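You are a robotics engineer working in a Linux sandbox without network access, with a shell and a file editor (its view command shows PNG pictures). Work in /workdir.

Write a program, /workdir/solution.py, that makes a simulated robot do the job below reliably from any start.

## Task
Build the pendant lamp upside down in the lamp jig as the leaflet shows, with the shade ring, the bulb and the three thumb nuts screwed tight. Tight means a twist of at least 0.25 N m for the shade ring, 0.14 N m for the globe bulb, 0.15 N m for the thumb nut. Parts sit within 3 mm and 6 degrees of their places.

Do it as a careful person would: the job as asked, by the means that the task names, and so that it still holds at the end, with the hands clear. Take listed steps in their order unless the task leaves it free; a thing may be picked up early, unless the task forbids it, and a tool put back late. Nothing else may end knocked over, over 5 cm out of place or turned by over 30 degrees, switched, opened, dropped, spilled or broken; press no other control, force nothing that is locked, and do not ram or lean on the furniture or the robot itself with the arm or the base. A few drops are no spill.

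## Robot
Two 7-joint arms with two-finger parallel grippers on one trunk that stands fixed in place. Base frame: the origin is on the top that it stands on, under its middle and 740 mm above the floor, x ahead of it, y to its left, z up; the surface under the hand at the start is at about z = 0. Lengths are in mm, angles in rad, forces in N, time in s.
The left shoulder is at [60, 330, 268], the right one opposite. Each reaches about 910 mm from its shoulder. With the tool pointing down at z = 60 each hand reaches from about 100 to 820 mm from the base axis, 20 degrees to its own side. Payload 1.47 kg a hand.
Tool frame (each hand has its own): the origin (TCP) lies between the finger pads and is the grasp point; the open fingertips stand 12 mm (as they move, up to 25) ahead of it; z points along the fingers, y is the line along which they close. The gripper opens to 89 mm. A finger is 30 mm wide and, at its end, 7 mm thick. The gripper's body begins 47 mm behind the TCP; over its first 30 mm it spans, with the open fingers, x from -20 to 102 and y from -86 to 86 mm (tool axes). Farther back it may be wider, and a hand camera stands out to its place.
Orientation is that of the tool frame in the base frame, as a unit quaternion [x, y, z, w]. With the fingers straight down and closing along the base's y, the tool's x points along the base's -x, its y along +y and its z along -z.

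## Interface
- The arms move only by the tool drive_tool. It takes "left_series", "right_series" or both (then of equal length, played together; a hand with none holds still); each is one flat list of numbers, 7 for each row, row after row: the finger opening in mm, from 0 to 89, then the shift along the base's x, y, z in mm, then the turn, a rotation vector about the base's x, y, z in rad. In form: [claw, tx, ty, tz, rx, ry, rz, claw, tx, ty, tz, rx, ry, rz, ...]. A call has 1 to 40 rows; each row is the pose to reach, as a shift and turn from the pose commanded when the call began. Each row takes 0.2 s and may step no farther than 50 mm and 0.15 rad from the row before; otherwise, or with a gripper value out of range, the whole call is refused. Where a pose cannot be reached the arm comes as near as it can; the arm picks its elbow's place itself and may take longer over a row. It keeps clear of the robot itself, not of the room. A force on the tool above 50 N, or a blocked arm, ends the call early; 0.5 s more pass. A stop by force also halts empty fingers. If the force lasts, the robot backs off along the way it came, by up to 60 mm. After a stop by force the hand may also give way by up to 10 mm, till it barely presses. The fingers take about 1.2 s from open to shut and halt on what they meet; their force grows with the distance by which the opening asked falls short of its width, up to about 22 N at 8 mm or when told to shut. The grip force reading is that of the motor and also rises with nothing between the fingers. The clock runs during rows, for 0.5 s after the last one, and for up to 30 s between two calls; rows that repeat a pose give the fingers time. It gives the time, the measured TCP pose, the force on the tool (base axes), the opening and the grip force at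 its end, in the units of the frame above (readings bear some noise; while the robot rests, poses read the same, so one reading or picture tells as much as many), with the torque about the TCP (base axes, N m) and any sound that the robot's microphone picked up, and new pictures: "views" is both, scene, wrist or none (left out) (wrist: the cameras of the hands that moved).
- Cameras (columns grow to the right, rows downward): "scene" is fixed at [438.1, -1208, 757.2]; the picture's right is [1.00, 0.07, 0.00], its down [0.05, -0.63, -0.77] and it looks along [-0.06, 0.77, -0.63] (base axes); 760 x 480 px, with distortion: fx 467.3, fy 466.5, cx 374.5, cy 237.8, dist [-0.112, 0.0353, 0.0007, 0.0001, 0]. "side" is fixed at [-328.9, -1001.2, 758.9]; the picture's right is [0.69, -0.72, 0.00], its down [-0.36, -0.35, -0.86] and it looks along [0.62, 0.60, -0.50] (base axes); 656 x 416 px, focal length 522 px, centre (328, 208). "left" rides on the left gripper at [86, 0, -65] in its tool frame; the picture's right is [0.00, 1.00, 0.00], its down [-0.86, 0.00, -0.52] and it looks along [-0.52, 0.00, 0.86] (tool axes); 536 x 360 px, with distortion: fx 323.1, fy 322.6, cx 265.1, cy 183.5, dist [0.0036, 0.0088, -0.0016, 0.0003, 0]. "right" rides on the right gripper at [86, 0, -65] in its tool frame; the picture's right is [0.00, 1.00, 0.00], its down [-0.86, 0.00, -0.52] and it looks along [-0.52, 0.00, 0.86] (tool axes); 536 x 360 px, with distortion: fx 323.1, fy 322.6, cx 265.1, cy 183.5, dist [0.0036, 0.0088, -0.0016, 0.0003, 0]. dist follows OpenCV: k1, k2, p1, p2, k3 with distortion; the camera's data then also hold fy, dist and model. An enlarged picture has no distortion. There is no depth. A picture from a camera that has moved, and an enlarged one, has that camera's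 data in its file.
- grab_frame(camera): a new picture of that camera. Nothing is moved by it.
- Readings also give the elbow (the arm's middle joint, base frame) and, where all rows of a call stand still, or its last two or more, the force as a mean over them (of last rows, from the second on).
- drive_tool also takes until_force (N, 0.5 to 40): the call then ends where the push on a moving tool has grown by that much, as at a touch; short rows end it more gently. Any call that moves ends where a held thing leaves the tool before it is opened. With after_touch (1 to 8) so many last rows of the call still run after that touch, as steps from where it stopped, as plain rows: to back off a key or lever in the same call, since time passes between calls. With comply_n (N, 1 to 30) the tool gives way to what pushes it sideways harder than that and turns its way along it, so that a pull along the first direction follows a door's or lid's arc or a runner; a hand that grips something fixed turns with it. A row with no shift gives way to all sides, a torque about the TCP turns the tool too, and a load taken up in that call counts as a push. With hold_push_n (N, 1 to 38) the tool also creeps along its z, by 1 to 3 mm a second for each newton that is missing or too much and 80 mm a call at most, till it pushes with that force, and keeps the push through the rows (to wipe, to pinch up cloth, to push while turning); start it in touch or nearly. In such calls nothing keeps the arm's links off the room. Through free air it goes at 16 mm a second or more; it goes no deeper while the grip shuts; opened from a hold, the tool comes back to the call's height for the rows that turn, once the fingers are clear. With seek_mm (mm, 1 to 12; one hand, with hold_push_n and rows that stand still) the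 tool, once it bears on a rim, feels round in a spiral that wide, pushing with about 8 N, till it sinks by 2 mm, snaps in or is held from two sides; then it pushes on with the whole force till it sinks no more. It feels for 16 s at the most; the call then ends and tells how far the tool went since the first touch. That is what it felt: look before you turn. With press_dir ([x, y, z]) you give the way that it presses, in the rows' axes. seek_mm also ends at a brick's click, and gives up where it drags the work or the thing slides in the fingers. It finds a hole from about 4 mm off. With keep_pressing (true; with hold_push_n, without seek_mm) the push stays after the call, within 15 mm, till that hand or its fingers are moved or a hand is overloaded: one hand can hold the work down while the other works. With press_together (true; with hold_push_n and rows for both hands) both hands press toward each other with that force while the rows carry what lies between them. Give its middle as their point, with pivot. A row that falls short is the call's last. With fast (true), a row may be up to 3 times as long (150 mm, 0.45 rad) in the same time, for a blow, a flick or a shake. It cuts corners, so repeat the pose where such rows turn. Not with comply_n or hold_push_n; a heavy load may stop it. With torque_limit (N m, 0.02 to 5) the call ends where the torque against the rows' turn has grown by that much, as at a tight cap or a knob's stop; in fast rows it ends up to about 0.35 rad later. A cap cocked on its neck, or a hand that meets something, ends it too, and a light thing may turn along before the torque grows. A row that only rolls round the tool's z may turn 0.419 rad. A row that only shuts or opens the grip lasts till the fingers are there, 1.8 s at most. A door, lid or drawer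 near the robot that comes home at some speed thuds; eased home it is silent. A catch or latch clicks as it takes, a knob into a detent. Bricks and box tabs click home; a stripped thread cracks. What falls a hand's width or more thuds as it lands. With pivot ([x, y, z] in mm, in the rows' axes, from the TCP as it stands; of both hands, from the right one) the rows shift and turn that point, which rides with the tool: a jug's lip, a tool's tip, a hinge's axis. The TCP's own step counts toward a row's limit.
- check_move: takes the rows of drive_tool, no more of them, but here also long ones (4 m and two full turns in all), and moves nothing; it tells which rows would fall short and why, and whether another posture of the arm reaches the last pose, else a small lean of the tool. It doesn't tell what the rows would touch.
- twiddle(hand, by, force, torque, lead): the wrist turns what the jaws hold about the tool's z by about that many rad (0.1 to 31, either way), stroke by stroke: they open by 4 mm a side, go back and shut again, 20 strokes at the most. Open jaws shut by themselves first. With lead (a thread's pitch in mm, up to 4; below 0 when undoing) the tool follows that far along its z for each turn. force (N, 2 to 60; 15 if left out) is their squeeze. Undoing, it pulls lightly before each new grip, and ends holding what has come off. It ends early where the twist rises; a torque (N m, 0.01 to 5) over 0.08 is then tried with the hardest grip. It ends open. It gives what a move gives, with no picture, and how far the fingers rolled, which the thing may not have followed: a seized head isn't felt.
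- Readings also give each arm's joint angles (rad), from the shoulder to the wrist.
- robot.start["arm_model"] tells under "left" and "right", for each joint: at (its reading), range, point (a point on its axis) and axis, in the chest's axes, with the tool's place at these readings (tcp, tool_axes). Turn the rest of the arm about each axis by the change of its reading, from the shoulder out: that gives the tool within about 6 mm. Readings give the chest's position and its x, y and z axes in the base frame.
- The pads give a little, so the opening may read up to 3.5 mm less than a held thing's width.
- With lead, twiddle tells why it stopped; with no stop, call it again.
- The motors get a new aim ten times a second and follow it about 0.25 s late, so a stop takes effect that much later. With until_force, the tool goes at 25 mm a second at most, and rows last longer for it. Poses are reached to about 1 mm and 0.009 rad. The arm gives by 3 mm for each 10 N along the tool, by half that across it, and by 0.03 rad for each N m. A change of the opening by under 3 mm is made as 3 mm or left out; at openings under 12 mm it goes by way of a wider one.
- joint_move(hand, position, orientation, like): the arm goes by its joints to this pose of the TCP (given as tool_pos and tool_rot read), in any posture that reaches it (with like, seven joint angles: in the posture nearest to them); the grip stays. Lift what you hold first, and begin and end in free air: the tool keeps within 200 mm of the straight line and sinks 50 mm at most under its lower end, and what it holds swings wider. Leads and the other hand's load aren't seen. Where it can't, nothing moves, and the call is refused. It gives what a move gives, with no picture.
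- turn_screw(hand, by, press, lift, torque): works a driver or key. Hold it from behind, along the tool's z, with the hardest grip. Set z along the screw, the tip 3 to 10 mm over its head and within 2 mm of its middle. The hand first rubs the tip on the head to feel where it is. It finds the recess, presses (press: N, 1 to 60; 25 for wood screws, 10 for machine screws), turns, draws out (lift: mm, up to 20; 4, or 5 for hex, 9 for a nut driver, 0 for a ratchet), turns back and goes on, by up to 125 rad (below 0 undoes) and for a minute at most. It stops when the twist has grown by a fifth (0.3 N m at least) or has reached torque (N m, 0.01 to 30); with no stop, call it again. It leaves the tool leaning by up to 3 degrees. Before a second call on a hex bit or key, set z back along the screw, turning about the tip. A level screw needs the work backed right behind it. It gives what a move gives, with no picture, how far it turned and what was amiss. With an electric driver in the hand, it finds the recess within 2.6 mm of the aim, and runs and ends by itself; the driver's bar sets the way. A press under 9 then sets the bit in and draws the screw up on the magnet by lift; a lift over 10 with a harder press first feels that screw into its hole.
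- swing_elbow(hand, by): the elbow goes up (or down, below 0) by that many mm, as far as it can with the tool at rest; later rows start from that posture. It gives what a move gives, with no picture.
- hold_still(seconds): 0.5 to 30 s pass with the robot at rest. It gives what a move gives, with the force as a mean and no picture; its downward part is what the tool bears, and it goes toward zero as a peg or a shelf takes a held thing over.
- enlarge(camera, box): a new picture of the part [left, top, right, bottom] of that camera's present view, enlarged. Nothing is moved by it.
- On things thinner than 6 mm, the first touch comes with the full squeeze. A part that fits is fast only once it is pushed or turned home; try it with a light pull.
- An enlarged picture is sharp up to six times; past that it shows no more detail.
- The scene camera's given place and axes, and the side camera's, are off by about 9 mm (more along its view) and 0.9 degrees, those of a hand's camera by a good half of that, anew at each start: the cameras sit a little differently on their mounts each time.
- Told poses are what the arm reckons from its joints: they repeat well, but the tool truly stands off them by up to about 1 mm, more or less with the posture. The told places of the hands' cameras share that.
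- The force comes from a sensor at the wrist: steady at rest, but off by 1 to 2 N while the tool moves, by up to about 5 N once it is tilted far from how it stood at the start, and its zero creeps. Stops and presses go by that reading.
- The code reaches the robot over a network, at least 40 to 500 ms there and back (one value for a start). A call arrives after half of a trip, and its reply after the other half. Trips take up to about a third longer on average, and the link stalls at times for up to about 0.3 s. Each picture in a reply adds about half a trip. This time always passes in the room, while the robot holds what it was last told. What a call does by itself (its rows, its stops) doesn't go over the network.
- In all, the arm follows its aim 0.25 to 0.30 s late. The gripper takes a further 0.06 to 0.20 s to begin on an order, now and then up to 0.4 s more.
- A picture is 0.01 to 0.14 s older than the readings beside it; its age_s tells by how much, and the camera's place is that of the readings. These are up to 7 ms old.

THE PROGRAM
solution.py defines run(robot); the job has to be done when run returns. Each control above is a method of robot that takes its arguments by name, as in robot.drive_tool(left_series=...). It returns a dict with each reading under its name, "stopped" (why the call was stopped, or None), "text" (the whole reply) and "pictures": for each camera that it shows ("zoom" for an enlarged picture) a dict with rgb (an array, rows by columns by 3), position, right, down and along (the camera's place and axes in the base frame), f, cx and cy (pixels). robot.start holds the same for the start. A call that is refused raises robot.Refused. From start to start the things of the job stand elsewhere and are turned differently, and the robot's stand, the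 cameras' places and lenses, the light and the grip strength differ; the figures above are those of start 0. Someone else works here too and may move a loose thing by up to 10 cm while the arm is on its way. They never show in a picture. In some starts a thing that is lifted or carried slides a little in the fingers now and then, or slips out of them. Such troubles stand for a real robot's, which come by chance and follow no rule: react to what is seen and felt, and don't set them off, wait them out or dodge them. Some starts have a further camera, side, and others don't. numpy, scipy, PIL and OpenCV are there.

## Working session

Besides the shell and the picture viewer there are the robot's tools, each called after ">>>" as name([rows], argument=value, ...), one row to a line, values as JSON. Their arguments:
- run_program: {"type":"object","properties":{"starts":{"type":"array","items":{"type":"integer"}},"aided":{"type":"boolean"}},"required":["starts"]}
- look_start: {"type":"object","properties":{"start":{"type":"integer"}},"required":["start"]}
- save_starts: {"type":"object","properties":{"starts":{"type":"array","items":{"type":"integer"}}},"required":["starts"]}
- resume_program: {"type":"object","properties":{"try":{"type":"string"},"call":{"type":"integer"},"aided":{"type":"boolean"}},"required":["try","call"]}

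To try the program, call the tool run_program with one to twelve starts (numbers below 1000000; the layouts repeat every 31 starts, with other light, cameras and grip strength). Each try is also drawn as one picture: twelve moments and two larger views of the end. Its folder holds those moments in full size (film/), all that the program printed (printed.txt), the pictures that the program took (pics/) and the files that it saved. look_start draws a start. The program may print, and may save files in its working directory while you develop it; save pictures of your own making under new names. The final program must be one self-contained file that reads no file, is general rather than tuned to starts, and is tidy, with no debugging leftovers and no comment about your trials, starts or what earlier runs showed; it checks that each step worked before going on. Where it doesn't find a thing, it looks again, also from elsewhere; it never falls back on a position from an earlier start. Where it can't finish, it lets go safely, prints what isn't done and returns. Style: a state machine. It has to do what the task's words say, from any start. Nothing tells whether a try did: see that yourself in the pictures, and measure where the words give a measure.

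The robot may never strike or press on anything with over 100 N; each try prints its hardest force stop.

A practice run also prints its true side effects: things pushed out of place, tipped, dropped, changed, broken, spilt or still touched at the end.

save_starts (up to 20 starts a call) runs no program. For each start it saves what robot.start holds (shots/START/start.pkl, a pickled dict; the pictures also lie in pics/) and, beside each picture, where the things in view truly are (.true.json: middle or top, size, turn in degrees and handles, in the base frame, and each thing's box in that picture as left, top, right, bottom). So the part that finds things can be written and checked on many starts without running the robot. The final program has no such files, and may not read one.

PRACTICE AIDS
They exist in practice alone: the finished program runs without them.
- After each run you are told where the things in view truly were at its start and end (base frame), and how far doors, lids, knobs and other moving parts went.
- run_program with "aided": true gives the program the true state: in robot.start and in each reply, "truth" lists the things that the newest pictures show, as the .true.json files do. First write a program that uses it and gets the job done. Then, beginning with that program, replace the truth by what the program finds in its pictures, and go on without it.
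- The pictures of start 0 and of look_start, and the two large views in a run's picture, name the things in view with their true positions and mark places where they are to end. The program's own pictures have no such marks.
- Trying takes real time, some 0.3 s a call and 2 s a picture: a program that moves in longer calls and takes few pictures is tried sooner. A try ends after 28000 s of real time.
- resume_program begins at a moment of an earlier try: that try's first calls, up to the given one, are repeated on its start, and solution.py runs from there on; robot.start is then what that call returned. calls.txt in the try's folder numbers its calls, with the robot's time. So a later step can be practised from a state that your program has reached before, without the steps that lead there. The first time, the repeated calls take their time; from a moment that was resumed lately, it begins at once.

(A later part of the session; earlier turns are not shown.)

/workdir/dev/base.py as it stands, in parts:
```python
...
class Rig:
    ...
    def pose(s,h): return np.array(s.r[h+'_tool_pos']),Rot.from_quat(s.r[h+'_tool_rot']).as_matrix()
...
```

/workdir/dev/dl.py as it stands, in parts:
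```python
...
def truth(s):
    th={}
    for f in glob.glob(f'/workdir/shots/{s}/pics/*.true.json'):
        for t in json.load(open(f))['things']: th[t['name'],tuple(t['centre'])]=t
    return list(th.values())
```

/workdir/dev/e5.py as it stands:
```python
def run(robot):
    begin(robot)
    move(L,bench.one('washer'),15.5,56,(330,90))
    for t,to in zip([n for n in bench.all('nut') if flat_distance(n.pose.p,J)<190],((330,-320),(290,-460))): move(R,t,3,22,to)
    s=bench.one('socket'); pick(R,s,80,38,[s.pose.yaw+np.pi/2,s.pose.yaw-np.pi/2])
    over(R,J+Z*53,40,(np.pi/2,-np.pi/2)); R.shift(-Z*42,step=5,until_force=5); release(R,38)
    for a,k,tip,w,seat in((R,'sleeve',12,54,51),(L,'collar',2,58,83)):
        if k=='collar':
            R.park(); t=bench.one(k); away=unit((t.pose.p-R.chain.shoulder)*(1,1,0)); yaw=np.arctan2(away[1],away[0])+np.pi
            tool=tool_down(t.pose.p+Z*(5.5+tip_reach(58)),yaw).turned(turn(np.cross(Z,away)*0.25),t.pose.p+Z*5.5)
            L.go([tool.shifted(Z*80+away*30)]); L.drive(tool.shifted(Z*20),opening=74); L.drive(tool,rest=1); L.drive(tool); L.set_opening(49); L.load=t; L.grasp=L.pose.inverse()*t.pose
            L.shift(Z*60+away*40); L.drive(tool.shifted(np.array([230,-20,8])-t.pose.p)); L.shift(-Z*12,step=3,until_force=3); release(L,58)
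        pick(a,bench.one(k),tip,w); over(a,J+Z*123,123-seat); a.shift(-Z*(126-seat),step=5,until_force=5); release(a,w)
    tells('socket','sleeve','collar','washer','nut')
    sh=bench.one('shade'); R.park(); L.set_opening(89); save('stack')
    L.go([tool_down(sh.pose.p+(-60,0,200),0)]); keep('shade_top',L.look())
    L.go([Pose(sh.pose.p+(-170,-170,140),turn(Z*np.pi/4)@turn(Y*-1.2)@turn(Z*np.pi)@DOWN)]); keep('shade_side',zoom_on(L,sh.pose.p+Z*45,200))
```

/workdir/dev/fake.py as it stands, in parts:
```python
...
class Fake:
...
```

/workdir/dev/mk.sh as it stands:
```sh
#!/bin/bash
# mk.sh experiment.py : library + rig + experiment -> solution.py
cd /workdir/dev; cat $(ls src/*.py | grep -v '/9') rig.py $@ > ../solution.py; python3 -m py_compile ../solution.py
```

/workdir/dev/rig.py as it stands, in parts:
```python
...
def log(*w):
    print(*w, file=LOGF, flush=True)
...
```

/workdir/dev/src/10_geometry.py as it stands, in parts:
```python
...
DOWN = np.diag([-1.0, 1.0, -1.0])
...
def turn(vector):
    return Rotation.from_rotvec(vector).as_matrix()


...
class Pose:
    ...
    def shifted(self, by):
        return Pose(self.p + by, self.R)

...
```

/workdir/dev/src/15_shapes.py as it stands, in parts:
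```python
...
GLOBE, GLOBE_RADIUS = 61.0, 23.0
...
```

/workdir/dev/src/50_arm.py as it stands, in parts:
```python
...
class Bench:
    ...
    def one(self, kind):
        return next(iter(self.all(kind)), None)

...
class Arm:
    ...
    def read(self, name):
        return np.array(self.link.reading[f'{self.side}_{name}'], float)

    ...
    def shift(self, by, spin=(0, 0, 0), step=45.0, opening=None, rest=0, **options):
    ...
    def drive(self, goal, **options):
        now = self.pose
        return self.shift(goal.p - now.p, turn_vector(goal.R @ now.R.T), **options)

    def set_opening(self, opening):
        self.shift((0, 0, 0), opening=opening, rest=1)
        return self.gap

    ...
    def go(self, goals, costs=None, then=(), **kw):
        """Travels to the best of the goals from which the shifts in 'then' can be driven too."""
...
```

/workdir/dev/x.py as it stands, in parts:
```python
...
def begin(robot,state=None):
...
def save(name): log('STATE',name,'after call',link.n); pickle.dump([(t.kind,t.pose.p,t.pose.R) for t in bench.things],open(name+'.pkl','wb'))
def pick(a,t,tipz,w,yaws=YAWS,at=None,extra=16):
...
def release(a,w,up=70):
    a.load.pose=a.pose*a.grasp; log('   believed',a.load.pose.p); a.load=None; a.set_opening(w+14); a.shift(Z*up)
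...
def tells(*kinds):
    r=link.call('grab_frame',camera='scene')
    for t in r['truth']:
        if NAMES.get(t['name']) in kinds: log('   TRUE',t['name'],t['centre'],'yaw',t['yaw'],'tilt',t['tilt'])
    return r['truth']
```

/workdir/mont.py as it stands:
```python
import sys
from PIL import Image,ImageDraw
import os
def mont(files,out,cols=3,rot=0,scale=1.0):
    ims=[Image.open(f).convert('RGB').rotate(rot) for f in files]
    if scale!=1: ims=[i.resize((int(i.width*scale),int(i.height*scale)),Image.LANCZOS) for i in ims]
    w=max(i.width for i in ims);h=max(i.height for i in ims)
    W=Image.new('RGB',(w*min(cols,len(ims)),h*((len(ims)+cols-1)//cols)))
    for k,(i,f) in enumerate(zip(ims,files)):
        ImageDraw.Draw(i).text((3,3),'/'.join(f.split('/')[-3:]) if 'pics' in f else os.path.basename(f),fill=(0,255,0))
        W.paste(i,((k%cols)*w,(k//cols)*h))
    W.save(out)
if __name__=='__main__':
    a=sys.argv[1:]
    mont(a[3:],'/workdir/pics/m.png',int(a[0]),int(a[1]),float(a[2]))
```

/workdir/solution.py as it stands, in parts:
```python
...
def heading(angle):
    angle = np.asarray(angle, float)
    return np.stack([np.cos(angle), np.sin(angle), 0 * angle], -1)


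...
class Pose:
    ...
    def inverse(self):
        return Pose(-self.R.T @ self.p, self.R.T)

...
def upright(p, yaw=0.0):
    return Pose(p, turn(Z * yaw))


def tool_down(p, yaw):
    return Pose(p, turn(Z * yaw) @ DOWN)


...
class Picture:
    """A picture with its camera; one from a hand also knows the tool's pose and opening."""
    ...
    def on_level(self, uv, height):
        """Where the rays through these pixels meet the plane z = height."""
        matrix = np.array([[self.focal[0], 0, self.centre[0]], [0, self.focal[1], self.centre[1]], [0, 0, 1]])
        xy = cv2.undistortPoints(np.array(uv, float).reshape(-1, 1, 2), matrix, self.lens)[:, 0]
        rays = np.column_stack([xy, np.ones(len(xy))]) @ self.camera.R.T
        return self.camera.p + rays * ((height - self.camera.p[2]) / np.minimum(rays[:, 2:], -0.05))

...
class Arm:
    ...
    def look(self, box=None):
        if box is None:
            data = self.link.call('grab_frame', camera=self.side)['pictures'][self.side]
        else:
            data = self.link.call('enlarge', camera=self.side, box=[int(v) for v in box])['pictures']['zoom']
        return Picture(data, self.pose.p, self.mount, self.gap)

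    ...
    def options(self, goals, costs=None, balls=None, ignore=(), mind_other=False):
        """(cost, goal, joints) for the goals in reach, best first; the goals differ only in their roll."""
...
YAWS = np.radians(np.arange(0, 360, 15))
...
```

>>> run_program(starts=[0], aided=true)

```text
start 0: the program crashed; ended at 19 s after 13 calls; force stops 0; side effects: none; picture: runs/012_start0/film.png
truly, at the start (base frame, mm): lamp socket middle [387.0, -407.0, 51.0], turned -43.0 degrees; neck sleeve middle [492.0, -92.0, 16.0], turned -145.0 degrees; brass collar middle [132.0, -182.0, 6.0], turned -63.0 degrees; dome shade middle [530.0, 261.0, 47.0], turned -130.0 degrees; heat washer middle [384.0, -11.0, 17.0], turned -72.0 degrees; wire guard middle [572.0, -631.0, 34.0], turned 39.0 degrees; shade ring middle [241.0, 95.0, 7.0], turned -123.0 degrees; globe bulb middle [311.0, -187.0, 20.0], turned 36.0 degrees; thumb nut middle [345.0, -131.0, 8.0], turned 23.0 degrees; thumb nut middle [319.0, -385.0, 8.0], turned 21.0 degrees; thumb nut middle [483.0, -176.0, 8.0], turned 51.0 degrees; socket block middle [485.0, -310.0, 19.0], turned -90.0 degrees; washer rest middle [384.0, -11.0, 8.0], turned -72.0 degrees; lamp leaflet middle [663.0, -188.0, 133.0], turned -87.0 degrees
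truly, at the end (base frame, mm): lamp socket middle [387.0, -407.0, 51.0], turned -43.0 degrees; neck sleeve middle [492.0, -92.0, 16.0], turned -145.0 degrees; brass collar middle [132.0, -182.0, 6.0], turned -63.0 degrees; dome shade middle [530.0, 261.0, 47.0], turned -130.0 degrees; heat washer middle [330.0, 90.0, 2.0], turned -67.0 degrees; wire guard middle [572.0, -631.0, 34.0], turned 39.0 degrees; shade ring middle [241.0, 95.0, 7.0], turned -123.0 degrees; globe bulb middle [311.0, -187.0, 20.0], turned 36.0 degrees; thumb nut middle [345.0, -131.0, 8.0], turned 23.0 degrees; thumb nut middle [319.0, -385.0, 8.0], turned 21.0 degrees; thumb nut middle [483.0, -176.0, 8.0], turned 51.0 degrees
Traceback (most recent call last):
  File "solution.py", line 749, in run
    for t,to in zip([n for n in bench.all('nut') if flat_distance(n.pose.p,J)<190],((330,-320),(290,-460))): move(R,t,3,22,to)
                                                                                                             ~~~~^^^^^^^^^^^^^
  File "solution.py", line 740, in move
    pick(a,t,tip,w); over(a,np.r_[to,10],12,[t.pose.yaw]); a.shift(-Z*13,step=3,until_force=3); release(a,w)
    ~~~~^^^^^^^^^^^
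  File "solution.py", line 730, in pick
    goal=a.go([tool_down(p+Z*90,y) for y in yaws],costs,then=[-Z*90])
  File "solution.py", line 633, in go
    raise Trouble(f'the {self.side} hand finds no way to {goals[0].p.round()}')
<run_path>.Trouble: the right hand finds no way to [ 345. -131.  117.]
```

View /workdir/pics/m.png

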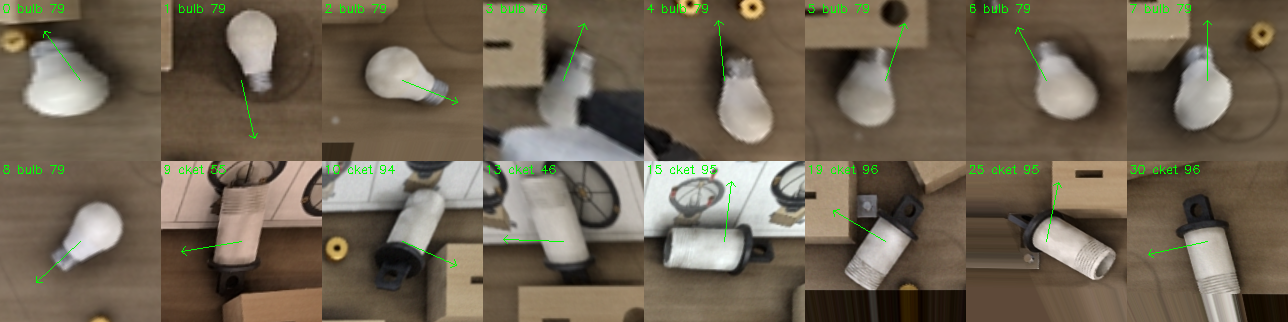

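```bash
cd /workdir/dev; python3 - <<'EOF'
s=open('e5.py').read()
s=s.replace("""    for t,to in zip""","""    b=bench.one('bulb'); ax=b.pose.axis; yw=np.arctan2(ax[1],ax[0]); pick(R,b,9,46,[yw,yw+np.pi],at=b.pose((0,0,GLOBE)))
    R.go([R.pose.shifted(np.array([-20,-120,0]))]); R.shift(-Z*50); R.shift(-Z*13,step=3,until_force=3); release(R,46); tells('bulb')
    for t,to in zip""").replace("((330,-320),(290,-460))","((380,-490),(290,-460))")
open('e5.py','w').write(s)
EOF
./mk.sh x.py e5.py
```

```text
(no output)
```

>>> run_program(starts=[0], aided=true)

```text
start 0: the program crashed; ended at 27 s after 18 calls; force stops 0; side effects: pd bulb is still touched; picture: runs/013_start0/film.png
truly, at the start (base frame, mm): lamp socket middle [387.0, -407.0, 51.0], turned -43.0 degrees; neck sleeve middle [492.0, -92.0, 16.0], turned -145.0 degrees; brass collar middle [132.0, -182.0, 6.0], turned -63.0 degrees; dome shade middle [530.0, 261.0, 47.0], turned -130.0 degrees; heat washer middle [384.0, -11.0, 17.0], turned -72.0 degrees; wire guard middle [572.0, -631.0, 34.0], turned 39.0 degrees; shade ring middle [241.0, 95.0, 7.0], turned -123.0 degrees; globe bulb middle [311.0, -187.0, 20.0], turned 36.0 degrees; thumb nut middle [345.0, -131.0, 8.0], turned 23.0 degrees; thumb nut middle [319.0, -385.0, 8.0], turned 21.0 degrees; thumb nut middle [483.0, -176.0, 8.0], turned 51.0 degrees; socket block middle [485.0, -310.0, 19.0], turned -90.0 degrees; washer rest middle [384.0, -11.0, 8.0], turned -72.0 degrees; lamp leaflet middle [663.0, -188.0, 133.0], turned -87.0 degrees
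truly, at the end (base frame, mm): lamp socket middle [387.0, -407.0, 51.0], turned -43.0 degrees; neck sleeve middle [492.0, -92.0, 16.0], turned -145.0 degrees; brass collar middle [132.0, -182.0, 6.0], turned -63.0 degrees; dome shade middle [530.0, 261.0, 47.0], turned -130.0 degrees; heat washer middle [331.0, 90.0, 2.0], turned -72.0 degrees; wire guard middle [572.0, -631.0, 34.0], turned 39.0 degrees; shade ring middle [241.0, 95.0, 7.0], turned -123.0 degrees; globe bulb middle [310.0, -187.0, 80.0], turned 40.0 degrees; thumb nut middle [345.0, -131.0, 8.0], turned 23.0 degrees; thumb nut middle [319.0, -385.0, 8.0], turned 21.0 degrees; thumb nut middle [483.0, -176.0, 8.0], turned 51.0 degrees; washer rest middle [384.0, -12.0, 8.0], turned -72.0 degrees; socket block middle [485.0, -310.0, 19.0], turned -90.0 degrees; lamp leaflet middle [663.0, -188.0, 133.0], turned -87.0 degrees
Traceback (most recent call last):
  File "solution.py", line 750, in run
    R.go([R.pose.shifted(np.array([-20,-120,0]))]); R.shift(-Z*50); R.shift(-Z*13,step=3,until_force=3); release(R,46); tells('bulb')
    ~~~~^^^^^^^^^^^^^^^^^^^^^^^^^^^^^^^^^^^^^^^^^^
  File "solution.py", line 633, in go
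    raise Trouble(f'the {self.side} hand finds no way to {goals[0].p.round()}')
<run_path>.Trouble: the right hand finds no way to [ 275. -318.   92.]
```

```bash
cd /workdir/dev; cat > dry.py <<'EOF'
import sys
exec(open('/workdir/dev/dl.py').read()); exec(open('/workdir/dev/fake.py').read())
os.chdir('/tmp'); exec(open('/workdir/solution.py').read())
def keep(*a): pass
def tells(*a): return []
Arm.look=lambda *a:None
f=Fake(0); f.start['truth']=truth(0); run(f); print('dry ok',f.t)
EOF
sed -i 's/np.array(\[-20,-120,0\])/np.array([30,-115,0])/' e5.py; ./mk.sh x.py e5.py; python3 dry.py 2>&1 | tail -5
```

```text
dry ok 132.8200145238064
```

>>> run_program(starts=[0], aided=true)

```text
start 0: the program ran to its end; ended at 163 s after 102 calls; force stops 0; side effects: none; picture: runs/014_start0/film.png
truly, at the start (base frame, mm): lamp socket middle [387.0, -407.0, 51.0], turned -43.0 degrees; neck sleeve middle [492.0, -92.0, 16.0], turned -145.0 degrees; brass collar middle [132.0, -182.0, 6.0], turned -63.0 degrees; dome shade middle [530.0, 261.0, 47.0], turned -130.0 degrees; heat washer middle [384.0, -11.0, 17.0], turned -72.0 degrees; wire guard middle [572.0, -631.0, 34.0], turned 39.0 degrees; shade ring middle [241.0, 95.0, 7.0], turned -123.0 degrees; globe bulb middle [311.0, -187.0, 20.0], turned 36.0 degrees; thumb nut middle [345.0, -131.0, 8.0], turned 23.0 degrees; thumb nut middle [319.0, -385.0, 8.0], turned 21.0 degrees; thumb nut middle [483.0, -176.0, 8.0], turned 51.0 degrees; socket block middle [485.0, -310.0, 19.0], turned -90.0 degrees; washer rest middle [384.0, -11.0, 8.0], turned -72.0 degrees; lamp leaflet middle [663.0, -188.0, 133.0], turned -87.0 degrees
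truly, at the end (base frame, mm): lamp socket middle [381.0, -326.0, 23.0], turned 157.0 degrees; neck sleeve middle [405.0, -131.0, 61.0], turned -149.0 degrees; brass collar middle [407.0, -130.0, 83.0], turned -43.0 degrees; dome shade middle [530.0, 261.0, 47.0], turned -130.0 degrees; heat washer middle [330.0, 90.0, 2.0], turned -72.0 degrees; wire guard middle [572.0, -631.0, 34.0], turned 39.0 degrees; shade ring middle [241.0, 95.0, 7.0], turned -123.0 degrees; globe bulb middle [339.0, -301.0, 20.0], turned 42.0 degrees; thumb nut middle [381.0, -490.0, 8.0], turned 22.0 degrees; thumb nut middle [319.0, -385.0, 8.0], turned 21.0 degrees; thumb nut middle [289.0, -460.0, 8.0], turned 52.0 degrees; washer rest middle [383.0, -13.0, 8.0], turned -73.0 degrees; lamp leaflet middle [663.0, -188.0, 133.0], turned -87.0 degrees; socket block middle [488.0, -308.0, 19.0], turned -89.0 degrees
```

```bash
cd /workdir; R=runs/014_start0; grep -n -A14 'PICK socket' $R/log.txt | cut -c1-150;  grep -n -A9 'PICK nut' $R/log.txt | tail -11| cut -c1-150; python3 mont.py 2 180 1 $R/shade_top.png $R/shade_side.png
```

```text
59:PICK socket
60-  #51 75.6 joint r p[386.4,-406.9,193.3] F[-0.3,-0.7,0.0] M[0.1,-0.04,-0.01] g35.5/0.0  
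61-  #52 77.2 drive r p[386.9,-407.3,113.1] F[0.1,-0.3,-0.4] M[0.05,0.01,-0.01] g53.6/0.0  
62-  #53 78.2 drive r p[387.3,-407.3,102.6] F[-0.2,-0.6,-0.2] M[0.08,-0.02,-0.01] g53.6/0.1  
63-  #54 79.6 drive r p[387.2,-407.3,102.6] F[0.0,-0.6,-0.3] M[0.08,0.0,-0.01] g28.5/0.0  
64-  #55 81.2 drive r p[387.0,-407.0,162.9] F[-0.2,-0.4,-0.1] M[0.06,-0.03,-0.01] g28.9/0.2  
65-  #56 83.8 joint r p[404.2,-130.0,175.4] F[-0.2,-1.0,-0.5] M[0.15,-0.02,-0.01] g28.9/0.1  
66-  #57 84.8 drive r p[405.2,-130.7,156.0] F[-0.2,-0.3,0.3] M[0.04,-0.03,0.0] g28.5/0.1  
67-  #58 85.6 drive r p[405.1,-129.8,155.9] F[-0.1,-0.3,0.1] M[0.04,-0.02,0.0] g28.9/0.0  
68-  #59 88.2 drive r p[404.6,-129.7,113.2] F[0.2,-0.4,-0.1] M[0.05,0.02,-0.01] g28.5/0.0 {'until_force': 5} 
69-   believed [ 404.67 -129.23   10.6 ]
70-  #60 89.8 drive r p[404.6,-129.7,113.2] F[0.2,-0.4,-0.3] M[0.05,0.03,-0.01] g51.4/0.1  
71-  #61 91.6 drive r p[405.7,-128.5,183.4] F[0.1,-0.1,0.1] M[0.01,0.0,-0.01] g51.4/0.1  
72-PICK sleeve
73-  #62 93.1 joint r p[492.4,-92.1,122.9] F[0.0,-0.4,-0.1] M[0.06,-0.01,0.0] g51.4/0.0  
--
44:PICK nut
45-  #38 53.9 drive r p[380.8,-490.0,157.3] F[0.4,-0.5,-0.6] M[0.07,0.06,-0.01] g35.5/0.1  
46-  #39 56.4 joint r p[482.9,-176.9,157.2] F[0.1,-0.1,-0.5] M[0.01,0.01,-0.01] g35.5/0.1  
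47-  #40 57.2 drive r p[483.4,-175.4,116.9] F[-0.3,-0.3,-0.1] M[0.03,-0.05,0.0] g35.5/0.0  
48-  #41 58.2 drive r p[482.3,-176.2,37.1] F[-0.4,0.0,-0.1] M[-0.01,-0.06,-0.01] g38.5/0.0  
49-  #42 59.3 drive r p[483.1,-175.9,26.8] F[0.3,-0.6,0.0] M[0.09,0.04,-0.01] g38.5/0.0  
50-  #43 61.4 drive r p[483.2,-176.0,26.9] F[-0.2,-0.4,0.4] M[0.07,-0.04,0.0] g21.5/21.0  
51-  #44 63.1 drive r p[483.7,-176.5,86.8] F[-0.1,-0.5,-0.7] M[0.08,-0.01,-0.01] g21.5/21.3  
52-  #45 65.7 joint r p[289.9,-460.6,56.7] F[0.2,-0.8,-0.2] M[0.12,0.02,0.0] g21.5/20.7  
53-  #46 66.7 drive r p[290.5,-460.3,36.4] F[0.0,-0.3,-0.3] M[0.04,-0.01,-0.01] g21.5/21.7  
```

View /workdir/pics/m.png

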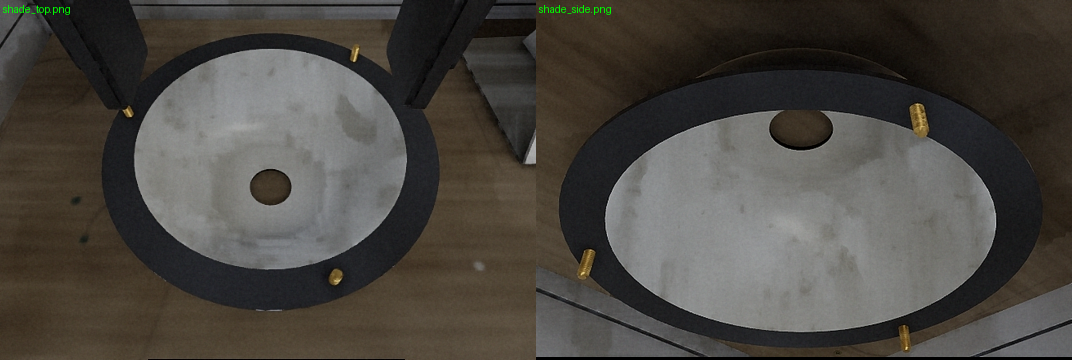

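```bash
cd /workdir/dev
python3 - <<'EOF'
s=open('e5.py').read()
s=s.replace("((380,-490),(290,-460))","((300,-550),(290,-470))")
s=s[:s.index("    L.go([tool_down(sh.pose.p+(-60")]
s+="""    a=sh.pose.yaw+np.radians(-60); at=sh.pose.p+109*heading(a)
    pick(L,sh,73,22,[a+np.pi/2,a-np.pi/2],at=at,extra=18); keep('shade_held',L.look()); tells('shade')
    g=L.grasp.inverse(); best=min((o for y in YAWS for o in L.options([upright(J+Z*150,y)*g])[:1]),key=lambda o:o[0])[1]
    L.go([best]); keep('shade_over',L.look()); tells('shade'); save('shade_over')
"""
open('e5.py','w').write(s)
EOF
./mk.sh x.py e5.py; python3 dry.py 2>&1 | tail -5
cat > t4.py <<'EOF'
exec(open('dl.py').read())
S=pickle.load(open('../runs/014_start0/saved.pkl','rb'))
def P(n):
    p=Picture.__new__(Picture); p.__dict__.update(S[n]); p.camera=Pose(*S[n]['camera']); return p
p=P('shade_top'); q=p.on_level([(535-353,359-60),(535-130,359-115),(535-334,359-274)],80)-[530,261,0]; print(np.hypot(q[:,0],q[:,1]),np.degrees(np.arctan2(q[:,1],q[:,0])))
EOF
python3 t4.py
```

```text
dry ok 126.71182919344274
[107.48 108.12 107.8 ] [ -41.59   80.31 -159.95]
```

```bash
cd /workdir/dev; sed -i 's/np.radians(-60)/np.radians(-90)/' e5.py; ./mk.sh x.py e5.py; python3 dry.py 2>&1 | tail -5
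```

```text
dry ok 127.20616959288368
```

>>> run_program(starts=[0], aided=true)

```text
start 0: the program ran to its end; ended at 161 s after 109 calls; force stops 0; side effects: none; picture: runs/015_start0/film.png
truly, at the start (base frame, mm): lamp socket middle [387.0, -407.0, 51.0], turned -43.0 degrees; neck sleeve middle [492.0, -92.0, 16.0], turned -145.0 degrees; brass collar middle [132.0, -182.0, 6.0], turned -63.0 degrees; dome shade middle [530.0, 261.0, 47.0], turned -130.0 degrees; heat washer middle [384.0, -11.0, 17.0], turned -72.0 degrees; wire guard middle [572.0, -631.0, 34.0], turned 39.0 degrees; shade ring middle [241.0, 95.0, 7.0], turned -123.0 degrees; globe bulb middle [311.0, -187.0, 20.0], turned 36.0 degrees; thumb nut middle [345.0, -131.0, 8.0], turned 23.0 degrees; thumb nut middle [319.0, -385.0, 8.0], turned 21.0 degrees; thumb nut middle [483.0, -176.0, 8.0], turned 51.0 degrees; socket block middle [485.0, -310.0, 19.0], turned -90.0 degrees; washer rest middle [384.0, -11.0, 8.0], turned -72.0 degrees; lamp leaflet middle [663.0, -188.0, 133.0], turned -87.0 degrees
truly, at the end (base frame, mm): lamp socket middle [369.0, -316.0, 23.0], turned 154.0 degrees; neck sleeve middle [406.0, -129.0, 61.0], turned -150.0 degrees; brass collar middle [406.0, -129.0, 83.0], turned -44.0 degrees; dome shade middle [517.0, 249.0, 47.0], turned -102.0 degrees; heat washer middle [329.0, 91.0, 2.0], turned -72.0 degrees; wire guard middle [572.0, -631.0, 34.0], turned 39.0 degrees; shade ring middle [241.0, 95.0, 7.0], turned -123.0 degrees; globe bulb middle [331.0, -297.0, 20.0], turned 44.0 degrees; thumb nut middle [301.0, -550.0, 8.0], turned 22.0 degrees; thumb nut middle [319.0, -385.0, 8.0], turned 21.0 degrees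; thumb nut middle [289.0, -472.0, 8.0], turned 52.0 degrees; washer rest middle [384.0, -13.0, 8.0], turned -72.0 degrees; lamp leaflet middle [663.0, -188.0, 133.0], turned -87.0 degrees; socket block middle [487.0, -309.0, 19.0], turned -89.0 degrees
```

```bash
cd /workdir; R=$(ls -d runs/*|tail -1); grep -B8 -A24 'STATE stack' $R/log.txt | cut -c1-150;  python3 mont.py 2 180 1 $R/shade_held.png $R/shade_over.png
```

```text
   TRUE lamp socket [369.0, -316.0, 23.0] yaw 154.0 tilt 94
   TRUE neck sleeve [406.0, -129.0, 61.0] yaw -150.0 tilt 0
   TRUE brass collar [406.0, -129.0, 83.0] yaw -44.0 tilt 0
   TRUE heat washer [329.0, 91.0, 2.0] yaw -72.0 tilt 0
   TRUE thumb nut [301.0, -550.0, 8.0] yaw 22.0 tilt 0
   TRUE thumb nut [319.0, -385.0, 8.0] yaw 21.0 tilt 0
   TRUE thumb nut [289.0, -472.0, 8.0] yaw 52.0 tilt 0
  #99 151.6 drive l p[405.6,-130.1,171.3] F[-0.3,0.7,0.4] M[-0.09,-0.05,0.01] g88.8/0.1  
STATE stack after call 99
PICK shade
  #100 153.9 joint l p[446.4,331.6,187.0] F[-0.3,0.8,0.3] M[-0.12,-0.06,0.0] g88.8/0.1  
  #101 154.9 drive l p[447.2,330.7,107.4] F[-0.8,0.5,0.3] M[-0.08,-0.13,0.01] g42.2/1.2  
  #102 155.9 drive l p[446.0,331.1,97.2] F[-0.4,0.4,0.3] M[-0.05,-0.07,0.01] g40.3/0.1  
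  #103 157.3 drive l p[446.0,331.2,97.4] F[0.1,-0.6,1.3] M[0.0,-0.16,-0.02] g22.9/20.3  
  #104 158.5 drive l p[445.6,331.6,157.2] F[-1.4,1.5,0.8] M[-0.03,-0.03,0.03] g13.7/0.8  stopped in row 5 (left hand): the held thing left the tool; t
   TRUE dome shade [517.0, 273.0, 62.0] yaw -130.0 tilt 21
  #107 160.7 joint l p[405.1,-20.9,247.1] F[-0.2,1.2,0.1] M[-0.17,-0.04,0.01] g13.3/0.0  
   TRUE dome shade [517.0, 249.0, 47.0] yaw -102.0 tilt 0
STATE shade_over after call 109
```

View /workdir/pics/m.png

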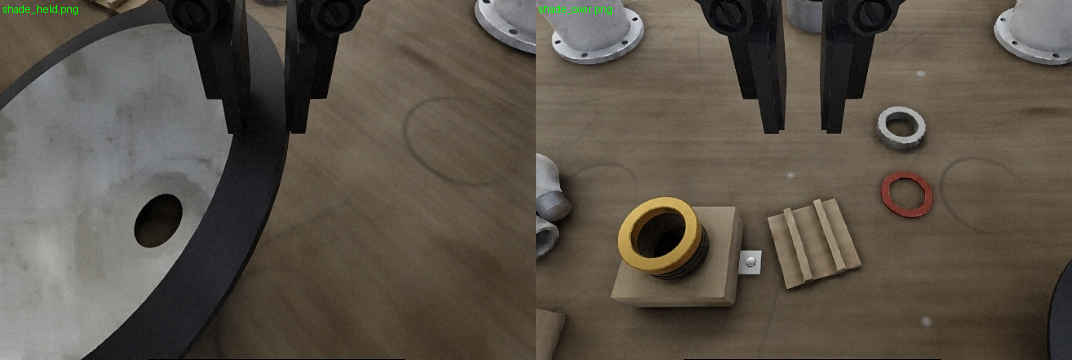

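```bash
cd /workdir; R=runs/015_start0; sed -n 12,46p $R/log.txt | cut -c1-100; ls $R/film; python3 - <<'EOF'
from PIL import Image
import glob
fs=sorted(glob.glob('/workdir/runs/015_start0/film/*'))[:6]
W=Image.new('RGB',(1500,640))
for k,f in enumerate(fs): W.paste(Image.open(f).resize((500,320)),(k%3*500,k//3*320))
W.save('/workdir/pics/m.png')
EOF
```

```text
   believed [329.58  90.37  -0.1 ]
  #11 15.5 drive l p[329.5,90.5,22.2] F[0.1,0.4,0.0] M[-0.07,0.02,0.0] g69.9/0.0  
  #12 16.5 drive l p[328.9,90.8,92.3] F[0.1,0.4,-0.2] M[-0.06,0.0,0.0] g69.9/0.0  
PICK bulb
  #13 19.1 joint l p[487.5,372.4,369.5] F[0.2,0.2,-0.2] M[-0.02,0.02,0.0] g69.9/0.0  
  #14 22.0 joint r p[295.7,-198.1,121.2] F[-0.1,-0.5,0.1] M[0.07,0.0,-0.01] g88.8/0.1  
  #15 23.0 drive r p[296.2,-197.8,41.4] F[-0.4,-0.1,-0.2] M[0.02,-0.06,0.0] g62.2/0.0  
  #16 24.0 drive r p[295.9,-197.6,31.0] F[0.1,-0.4,-0.5] M[0.06,0.02,0.0] g62.2/0.2  
  #17 26.2 drive r p[295.9,-197.6,31.2] F[-0.1,-0.5,-0.1] M[0.08,-0.01,-0.01] g45.9/21.5  
  #18 27.8 drive r p[295.5,-198.3,91.5] F[0.0,-0.3,-0.5] M[0.03,0.01,0.0] g45.9/21.7  
  #19 29.3 joint r p[325.5,-313.7,91.4] F[0.1,0.0,-0.3] M[-0.01,0.02,0.0] g45.9/21.2  
  #20 30.4 drive r p[326.0,-313.4,41.5] F[0.1,0.1,-0.1] M[-0.03,0.03,-0.01] g45.9/21.7  
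  #21 32.2 drive r p[325.9,-313.3,31.1] F[0.0,0.0,0.6] M[0.04,0.04,-0.01] g45.9/22.1 {'until_force':
   believed [ 374.32 -278.48   11.77]
  #22 33.6 drive r p[325.9,-313.3,31.0] F[0.2,-0.3,-0.1] M[0.04,0.03,-0.01] g59.6/0.0  
  #23 34.6 drive r p[324.9,-313.2,101.2] F[-0.1,-0.4,-0.2] M[0.05,-0.01,-0.01] g59.6/0.1  
   TRUE globe bulb [341.0, -302.0, 20.0] yaw 35.0 tilt 79
PICK nut
  #25 37.1 joint r p[344.7,-130.8,117.4] F[0.0,-0.8,-0.1] M[0.11,0.01,0.01] g59.6/0.1  
  #26 38.2 drive r p[345.2,-131.1,36.5] F[0.0,-0.3,-0.1] M[0.03,0.0,0.0] g37.7/0.2  
  #27 39.2 drive r p[345.2,-131.2,26.9] F[-0.1,-0.9,0.2] M[0.12,-0.01,0.0] g37.7/0.1  
  #28 41.4 drive r p[345.2,-131.3,26.9] F[0.0,-0.7,0.4] M[0.09,-0.01,0.0] g20.4/21.6  
  #29 43.0 drive r p[345.1,-131.0,87.3] F[-0.3,-0.5,-0.4] M[0.07,-0.04,-0.01] g20.0/21.2  
  #30 44.0 drive r p[345.4,-131.1,146.9] F[0.2,-0.3,-0.7] M[0.04,0.02,-0.02] g20.0/21.1  
  #31 46.5 joint r p[299.8,-550.4,146.8] F[-0.2,-0.4,-0.3] M[0.06,-0.03,-0.01] g20.0/22.0  
  #32 47.5 drive r p[300.7,-550.3,57.2] F[0.3,-0.4,-0.4] M[0.04,0.03,-0.02] g20.0/22.0  
  #33 48.5 drive r p[299.4,-550.4,36.5] F[0.0,-0.4,-0.7] M[0.06,0.0,-0.01] g20.0/22.2  
  #34 49.4 drive r p[300.5,-550.3,37.3] F[0.1,-0.5,-0.4] M[0.07,0.03,-0.01] g20.0/22.1  
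  #35 51.2 drive r p[300.8,-550.5,26.9] F[0.2,-0.1,0.4] M[0.03,0.05,-0.01] g20.0/21.6 {'until_force'
   believed [ 300.49 -550.15    0.  ]
  #36 52.6 drive r p[300.8,-550.5,26.8] F[0.4,-0.1,0.0] M[0.01,0.05,-0.01] g35.5/0.0  
  #37 53.6 drive r p[300.7,-549.5,96.9] F[0.3,-0.8,0.1] M[0.11,0.04,-0.01] g35.5/0.1  
PICK nut
  #38 54.7 drive r p[300.3,-549.7,157.3] F[0.7,-0.8,0.0] M[0.1,0.09,-0.01] g35.1/0.0  
  #39 57.5 joint r p[483.0,-176.9,156.8] F[-0.3,-0.6,-0.1] M[0.08,-0.04,-0.01] g35.5/0.1  
00_0s.png
01_16s.png
02_28s.png
03_41s.png
04_59s.png
05_70s.png
06_90s.png
07_103s.png
08_122s.png
09_144s.png
10_159s.png
11_161s.png
```

View /workdir/pics/m.png

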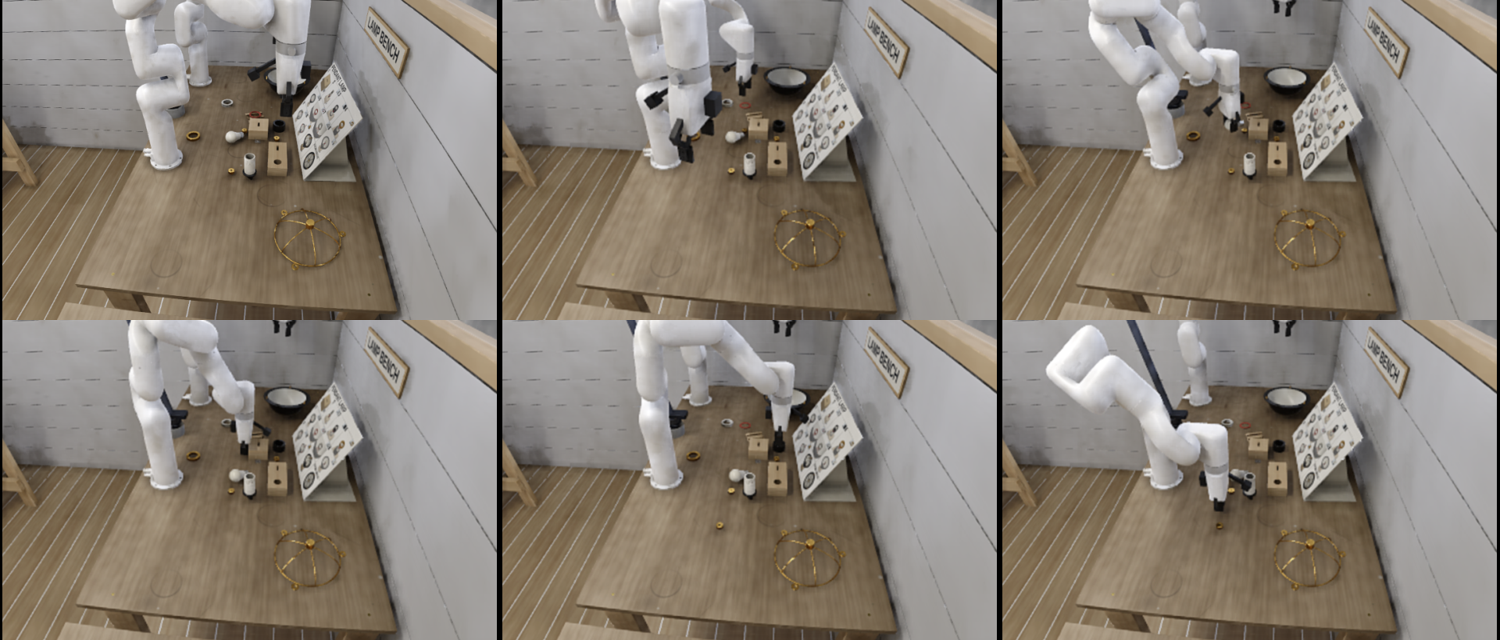

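```bash
cd /workdir/dev
python3 - <<'EOF'
s=open('e5.py').read()
s=s.replace("((300,-550),(290,-470))","((300,-570),(230,-530))")
s=s[:s.index("    a=sh.pose.yaw")]
open('e5.py','w').write(s)
EOF
./mk.sh x.py e5.py; python3 dry.py 2>&1 | tail -5
cat > e6.py <<'EOF'
ST='/workdir/runs/016_start0/stack.pkl'
def slant(sh,a,al,deep,flip):
    out=heading(a); z=-out*np.sin(al)-Z*np.cos(al); x=np.cross(Z,out)*flip
    return Pose(sh.pose.p+109*out+78.5*Z+deep*z,np.c_[x,np.cross(z,x),z])
def run(robot):
    begin(robot,ST); sh=bench.one('shade'); R.parked=True
    al=np.radians(50)
    gs=[slant(sh,sh.pose.yaw+np.radians(30+120*k),al,4.5,f) for k in range(3) for f in(1,-1)]
    os_=[(o[0],g) for g in gs for o in L.options([g.shifted(-60*g.axis)])[:1]]
    log([(round(c,1),g.p.round()) for c,g in os_])
    g=min(os_,key=lambda o:o[0])[1]
    L.set_opening(44); L.go([g.shifted(-60*g.axis)]); L.drive(g,step=15,until_force=4); L.set_opening(0)
    L.load=sh; L.grasp=L.pose.inverse()*sh.pose; tells('shade')
    L.shift(Z*10,rest=3); L.shift(Z*20,rest=3); L.shift(Z*90,step=20,rest=3); keep('shade_held',L.look()); tells('shade')
    gi=L.grasp.inverse(); best=min((o for y in YAWS for o in L.options([upright(J+Z*150,y)*gi])[:1]),key=lambda o:o[0])[1]
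    L.go([best]); keep('shade_over',L.look()); tells('shade'); save('shade_over')
    R.go([Pose(J+(-40,-270,170),turn(Z*np.pi/2)@turn(Y*-1.05)@DOWN@turn(Z*np.pi))]); keep('shade_side',R.look())
EOF
```

```text
dry ok 119.15743974890638
```

>>> run_program(starts=[0], aided=true)

```text
start 0: the program ran to its end; ended at 147 s after 100 calls; force stops 1, the hardest at 50 N; side effects: none; picture: runs/016_start0/film.png
truly, at the start (base frame, mm): lamp socket middle [387.0, -407.0, 51.0], turned -43.0 degrees; neck sleeve middle [492.0, -92.0, 16.0], turned -145.0 degrees; brass collar middle [132.0, -182.0, 6.0], turned -63.0 degrees; dome shade middle [530.0, 261.0, 47.0], turned -130.0 degrees; heat washer middle [384.0, -11.0, 17.0], turned -72.0 degrees; wire guard middle [572.0, -631.0, 34.0], turned 39.0 degrees; shade ring middle [241.0, 95.0, 7.0], turned -123.0 degrees; globe bulb middle [311.0, -187.0, 20.0], turned 36.0 degrees; thumb nut middle [345.0, -131.0, 8.0], turned 23.0 degrees; thumb nut middle [319.0, -385.0, 8.0], turned 21.0 degrees; thumb nut middle [483.0, -176.0, 8.0], turned 51.0 degrees; socket block middle [485.0, -310.0, 19.0], turned -90.0 degrees; washer rest middle [384.0, -11.0, 8.0], turned -72.0 degrees; lamp leaflet middle [663.0, -188.0, 133.0], turned -87.0 degrees
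truly, at the end (base frame, mm): lamp socket middle [405.0, -129.0, 66.0], turned -90.0 degrees; neck sleeve middle [406.0, -129.0, 67.0], turned -150.0 degrees; brass collar middle [405.0, -129.0, 89.0], turned -43.0 degrees; dome shade middle [530.0, 261.0, 47.0], turned -130.0 degrees; heat washer middle [331.0, 89.0, 2.0], turned -73.0 degrees; wire guard middle [572.0, -631.0, 34.0], turned 39.0 degrees; shade ring middle [241.0, 95.0, 7.0], turned -123.0 degrees; globe bulb middle [341.0, -302.0, 20.0], turned 35.0 degrees; thumb nut middle [301.0, -570.0, 8.0], turned 23.0 degrees; thumb nut middle [319.0, -385.0, 8.0], turned 21.0 degrees; thumb nut middle [230.0, -530.0, 8.0], turned 52.0 degrees; washer rest middle [384.0, -12.0, 8.0], turned -72.0 degrees; socket block middle [485.0, -310.0, 19.0], turned -90.0 degrees; lamp leaflet middle [663.0, -188.0, 133.0], turned -87.0 degrees
```

```bash
cd /workdir/dev; R=$(ls -d ../runs/*|tail -1); echo $R; grep 'STATE' $R/log.txt; ./mk.sh x.py e6.py; python3 dry.py 2>&1 | tail -5; cat /tmp/log.txt | cut -c1-200 | head -20
```

```text
../runs/016_start0
STATE stack after call 99
dry ok 21.743751190685717
[(np.float64(0.2), array([512., 157.,  76.])), (np.float64(0.1), array([512., 157.,  76.]))]
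  #1 0.9 drive l p[461.5,30.1,353.7] F[0.0,0.0,0.0] M[0.0,0.0,0.0] g44.0/0.2  
  #2 2.4 joint l p[503.7,111.8,114.2] F[0.0,0.0,0.0] M[0.0,0.0,0.0] g44.0/0.2  
  #3 3.9 drive l p[511.7,157.0,75.6] F[0.0,0.0,0.0] M[0.0,0.0,0.0] g44.0/0.2 {'until_force': 4} 
  #4 4.8 drive l p[511.7,157.0,75.6] F[0.0,0.0,0.0] M[0.0,0.0,0.0] g0.0/0.2  
  #5 6.1 drive l p[511.7,157.0,85.6] F[0.0,0.0,0.0] M[0.0,0.0,0.0] g0.0/0.2  
  #6 7.4 drive l p[511.7,157.0,105.6] F[0.0,0.0,0.0] M[0.0,0.0,0.0] g0.0/0.2  
  #7 9.5 drive l p[511.7,157.0,195.6] F[0.0,0.0,0.0] M[0.0,0.0,0.0] g0.0/0.2  
  #8 10.4 drive l p[511.7,157.0,255.6] F[0.0,0.0,0.0] M[0.0,0.0,0.0] g0.0/0.2  
  #9 13.6 joint l p[479.6,-55.0,255.6] F[0.0,0.0,0.0] M[0.0,0.0,0.0] g0.0/0.2  
  #10 14.3 drive l p[479.7,-55.0,225.6] F[0.0,0.0,0.0] M[0.0,0.0,0.0] g0.0/0.2  
STATE shade_over after call 10
  #11 21.7 joint r p[365.0,-399.7,170.0] F[0.0,0.0,0.0] M[0.0,0.0,0.0] g88.8/0.1  
```

```bash
cd /workdir; grep -n -B3 -A2 'stopped' runs/016_start0/log.txt | grep -v until_force | grep -B3 -A2 stopped | cut -c1-330; tail -5 solution.py | cut -c1-120
```

```text
60-  #51 73.9 drive r p[230.4,-530.0,96.8] F[0.3,-0.5,-0.5] M[0.07,0.04,-0.01] g35.5/0.1  
61-PICK socket
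62-  #52 76.3 joint r p[386.7,-407.0,192.9] F[0.1,-0.3,-0.2] M[0.04,0.02,-0.01] g35.5/0.0  
63:  #53 77.5 drive r p[387.8,-406.4,124.3] F[0.4,-0.3,-0.2] M[0.05,0.06,-0.02] g38.9/0.1  stopped in row 2 (right hand): the force on the tool passed its limit at 50 N (the readings are from after the stop); the commanded pose is now the measured one
64-  #54 78.5 drive r p[386.1,-407.3,103.2] F[0.1,-0.8,0.2] M[0.12,0.02,0.0] g54.4/0.1  
65-  #55 80.0 drive r p[387.3,-407.2,103.7] F[0.0,-1.0,0.0] M[0.11,0.0,0.0] g38.1/18.2  
    L.load=sh; L.grasp=L.pose.inverse()*sh.pose; tells('shade')
    L.shift(Z*10,rest=3); L.shift(Z*20,rest=3); L.shift(Z*90,step=20,rest=3); keep('shade_held',L.look()); tells('shade'
    gi=L.grasp.inverse(); best=min((o for y in YAWS for o in L.options([upright(J+Z*150,y)*gi])[:1]),key=lambda o:o[0])[
    L.go([best]); keep('shade_over',L.look()); tells('shade'); save('shade_over')
    R.go([Pose(J+(-40,-270,170),turn(Z*np.pi/2)@turn(Y*-1.05)@DOWN@turn(Z*np.pi))]); keep('shade_side',R.look())
```

>>> resume_program(try="016_start0", call=99, aided=true)

```text
start 0: the program ran to its end; ended at 168 s after 15 calls; force stops 1, the hardest at 50 N; side effects: pd shade is still touched; picture: runs/017_start0/film.png
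truly, at the start (base frame, mm): lamp socket middle [387.0, -407.0, 51.0], turned -43.0 degrees; neck sleeve middle [492.0, -92.0, 16.0], turned -145.0 degrees; brass collar middle [132.0, -182.0, 6.0], turned -63.0 degrees; dome shade middle [530.0, 261.0, 47.0], turned -130.0 degrees; heat washer middle [384.0, -11.0, 17.0], turned -72.0 degrees; wire guard middle [572.0, -631.0, 34.0], turned 39.0 degrees; shade ring middle [241.0, 95.0, 7.0], turned -123.0 degrees; globe bulb middle [311.0, -187.0, 20.0], turned 36.0 degrees; thumb nut middle [345.0, -131.0, 8.0], turned 23.0 degrees; thumb nut middle [319.0, -385.0, 8.0], turned 21.0 degrees; thumb nut middle [483.0, -176.0, 8.0], turned 51.0 degrees; socket block middle [485.0, -310.0, 19.0], turned -90.0 degrees; washer rest middle [384.0, -11.0, 8.0], turned -72.0 degrees; lamp leaflet middle [663.0, -188.0, 133.0], turned -87.0 degrees
truly, at the end (base frame, mm): lamp socket middle [405.0, -129.0, 66.0], turned -91.0 degrees; neck sleeve middle [405.0, -128.0, 67.0], turned -150.0 degrees; brass collar middle [405.0, -130.0, 89.0], turned -42.0 degrees; dome shade middle [408.0, -132.0, 202.0], turned 135.0 degrees; heat washer middle [331.0, 89.0, 2.0], turned -73.0 degrees; wire guard middle [572.0, -631.0, 34.0], turned 39.0 degrees; shade ring middle [241.0, 95.0, 7.0], turned -123.0 degrees; globe bulb middle [341.0, -302.0, 20.0], turned 35.0 degrees; thumb nut middle [301.0, -570.0, 8.0], turned 23.0 degrees; thumb nut middle [319.0, -385.0, 8.0], turned 21.0 degrees; thumb nut middle [231.0, -530.0, 8.0], turned 53.0 degrees; socket block middle [485.0, -310.0, 19.0], turned -90.0 degrees; washer rest middle [384.0, -12.0, 8.0], turned -72.0 degrees; lamp leaflet middle [663.0, -188.0, 133.0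], turned -87.0 degrees
```

```bash
cd /workdir; R=runs/017_start0; cut -c1-170 $R/log.txt;  python3 mont.py 3 180 1 $R/shade_held.png $R/shade_over.png $R/shade_side.png
```

```text
[(np.float64(0.1), array([512., 157.,  76.])), (np.float64(0.2), array([512., 157.,  76.]))]
  #1 147.1 drive l p[404.3,-129.5,176.6] F[-0.4,0.5,0.1] M[-0.07,-0.05,0.01] g44.0/0.0  
  #2 149.2 joint l p[504.3,112.0,113.4] F[-0.2,0.2,0.1] M[-0.02,-0.03,-0.05] g44.0/0.1  
  #3 152.2 drive l p[511.2,156.8,76.4] F[-0.6,0.7,0.6] M[-0.11,-0.06,-0.1] g44.0/0.0 {'until_force': 4} 
  #4 154.6 drive l p[511.3,157.1,76.7] F[-0.4,0.7,0.6] M[-0.44,0.02,-0.09] g16.3/22.3  
   TRUE dome shade [530.0, 264.0, 52.0] yaw -130.0 tilt 3
  #6 156.2 drive l p[510.8,157.2,86.9] F[-0.6,0.6,-2.9] M[-0.39,-0.01,-0.11] g16.3/22.2  
  #7 157.6 drive l p[510.8,156.7,107.2] F[-0.6,0.5,-2.7] M[-0.4,0.0,-0.09] g16.3/21.5  
  #8 159.8 drive l p[511.1,156.8,196.7] F[-0.5,0.8,-2.7] M[-0.44,0.01,-0.1] g16.3/22.1  
   TRUE dome shade [529.0, 264.0, 173.0] yaw -130.0 tilt 3
  #11 162.0 joint l p[303.3,-101.6,227.2] F[-0.5,0.3,-2.4] M[0.07,0.31,-0.02] g16.3/21.9  
   TRUE dome shade [408.0, -132.0, 201.0] yaw 135.0 tilt 2
STATE shade_over after call 13
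  #14 167.5 joint r p[365.0,-399.8,169.7] F[0.4,-0.1,-0.3] M[0.02,0.07,0.06] g68.1/0.0  
```

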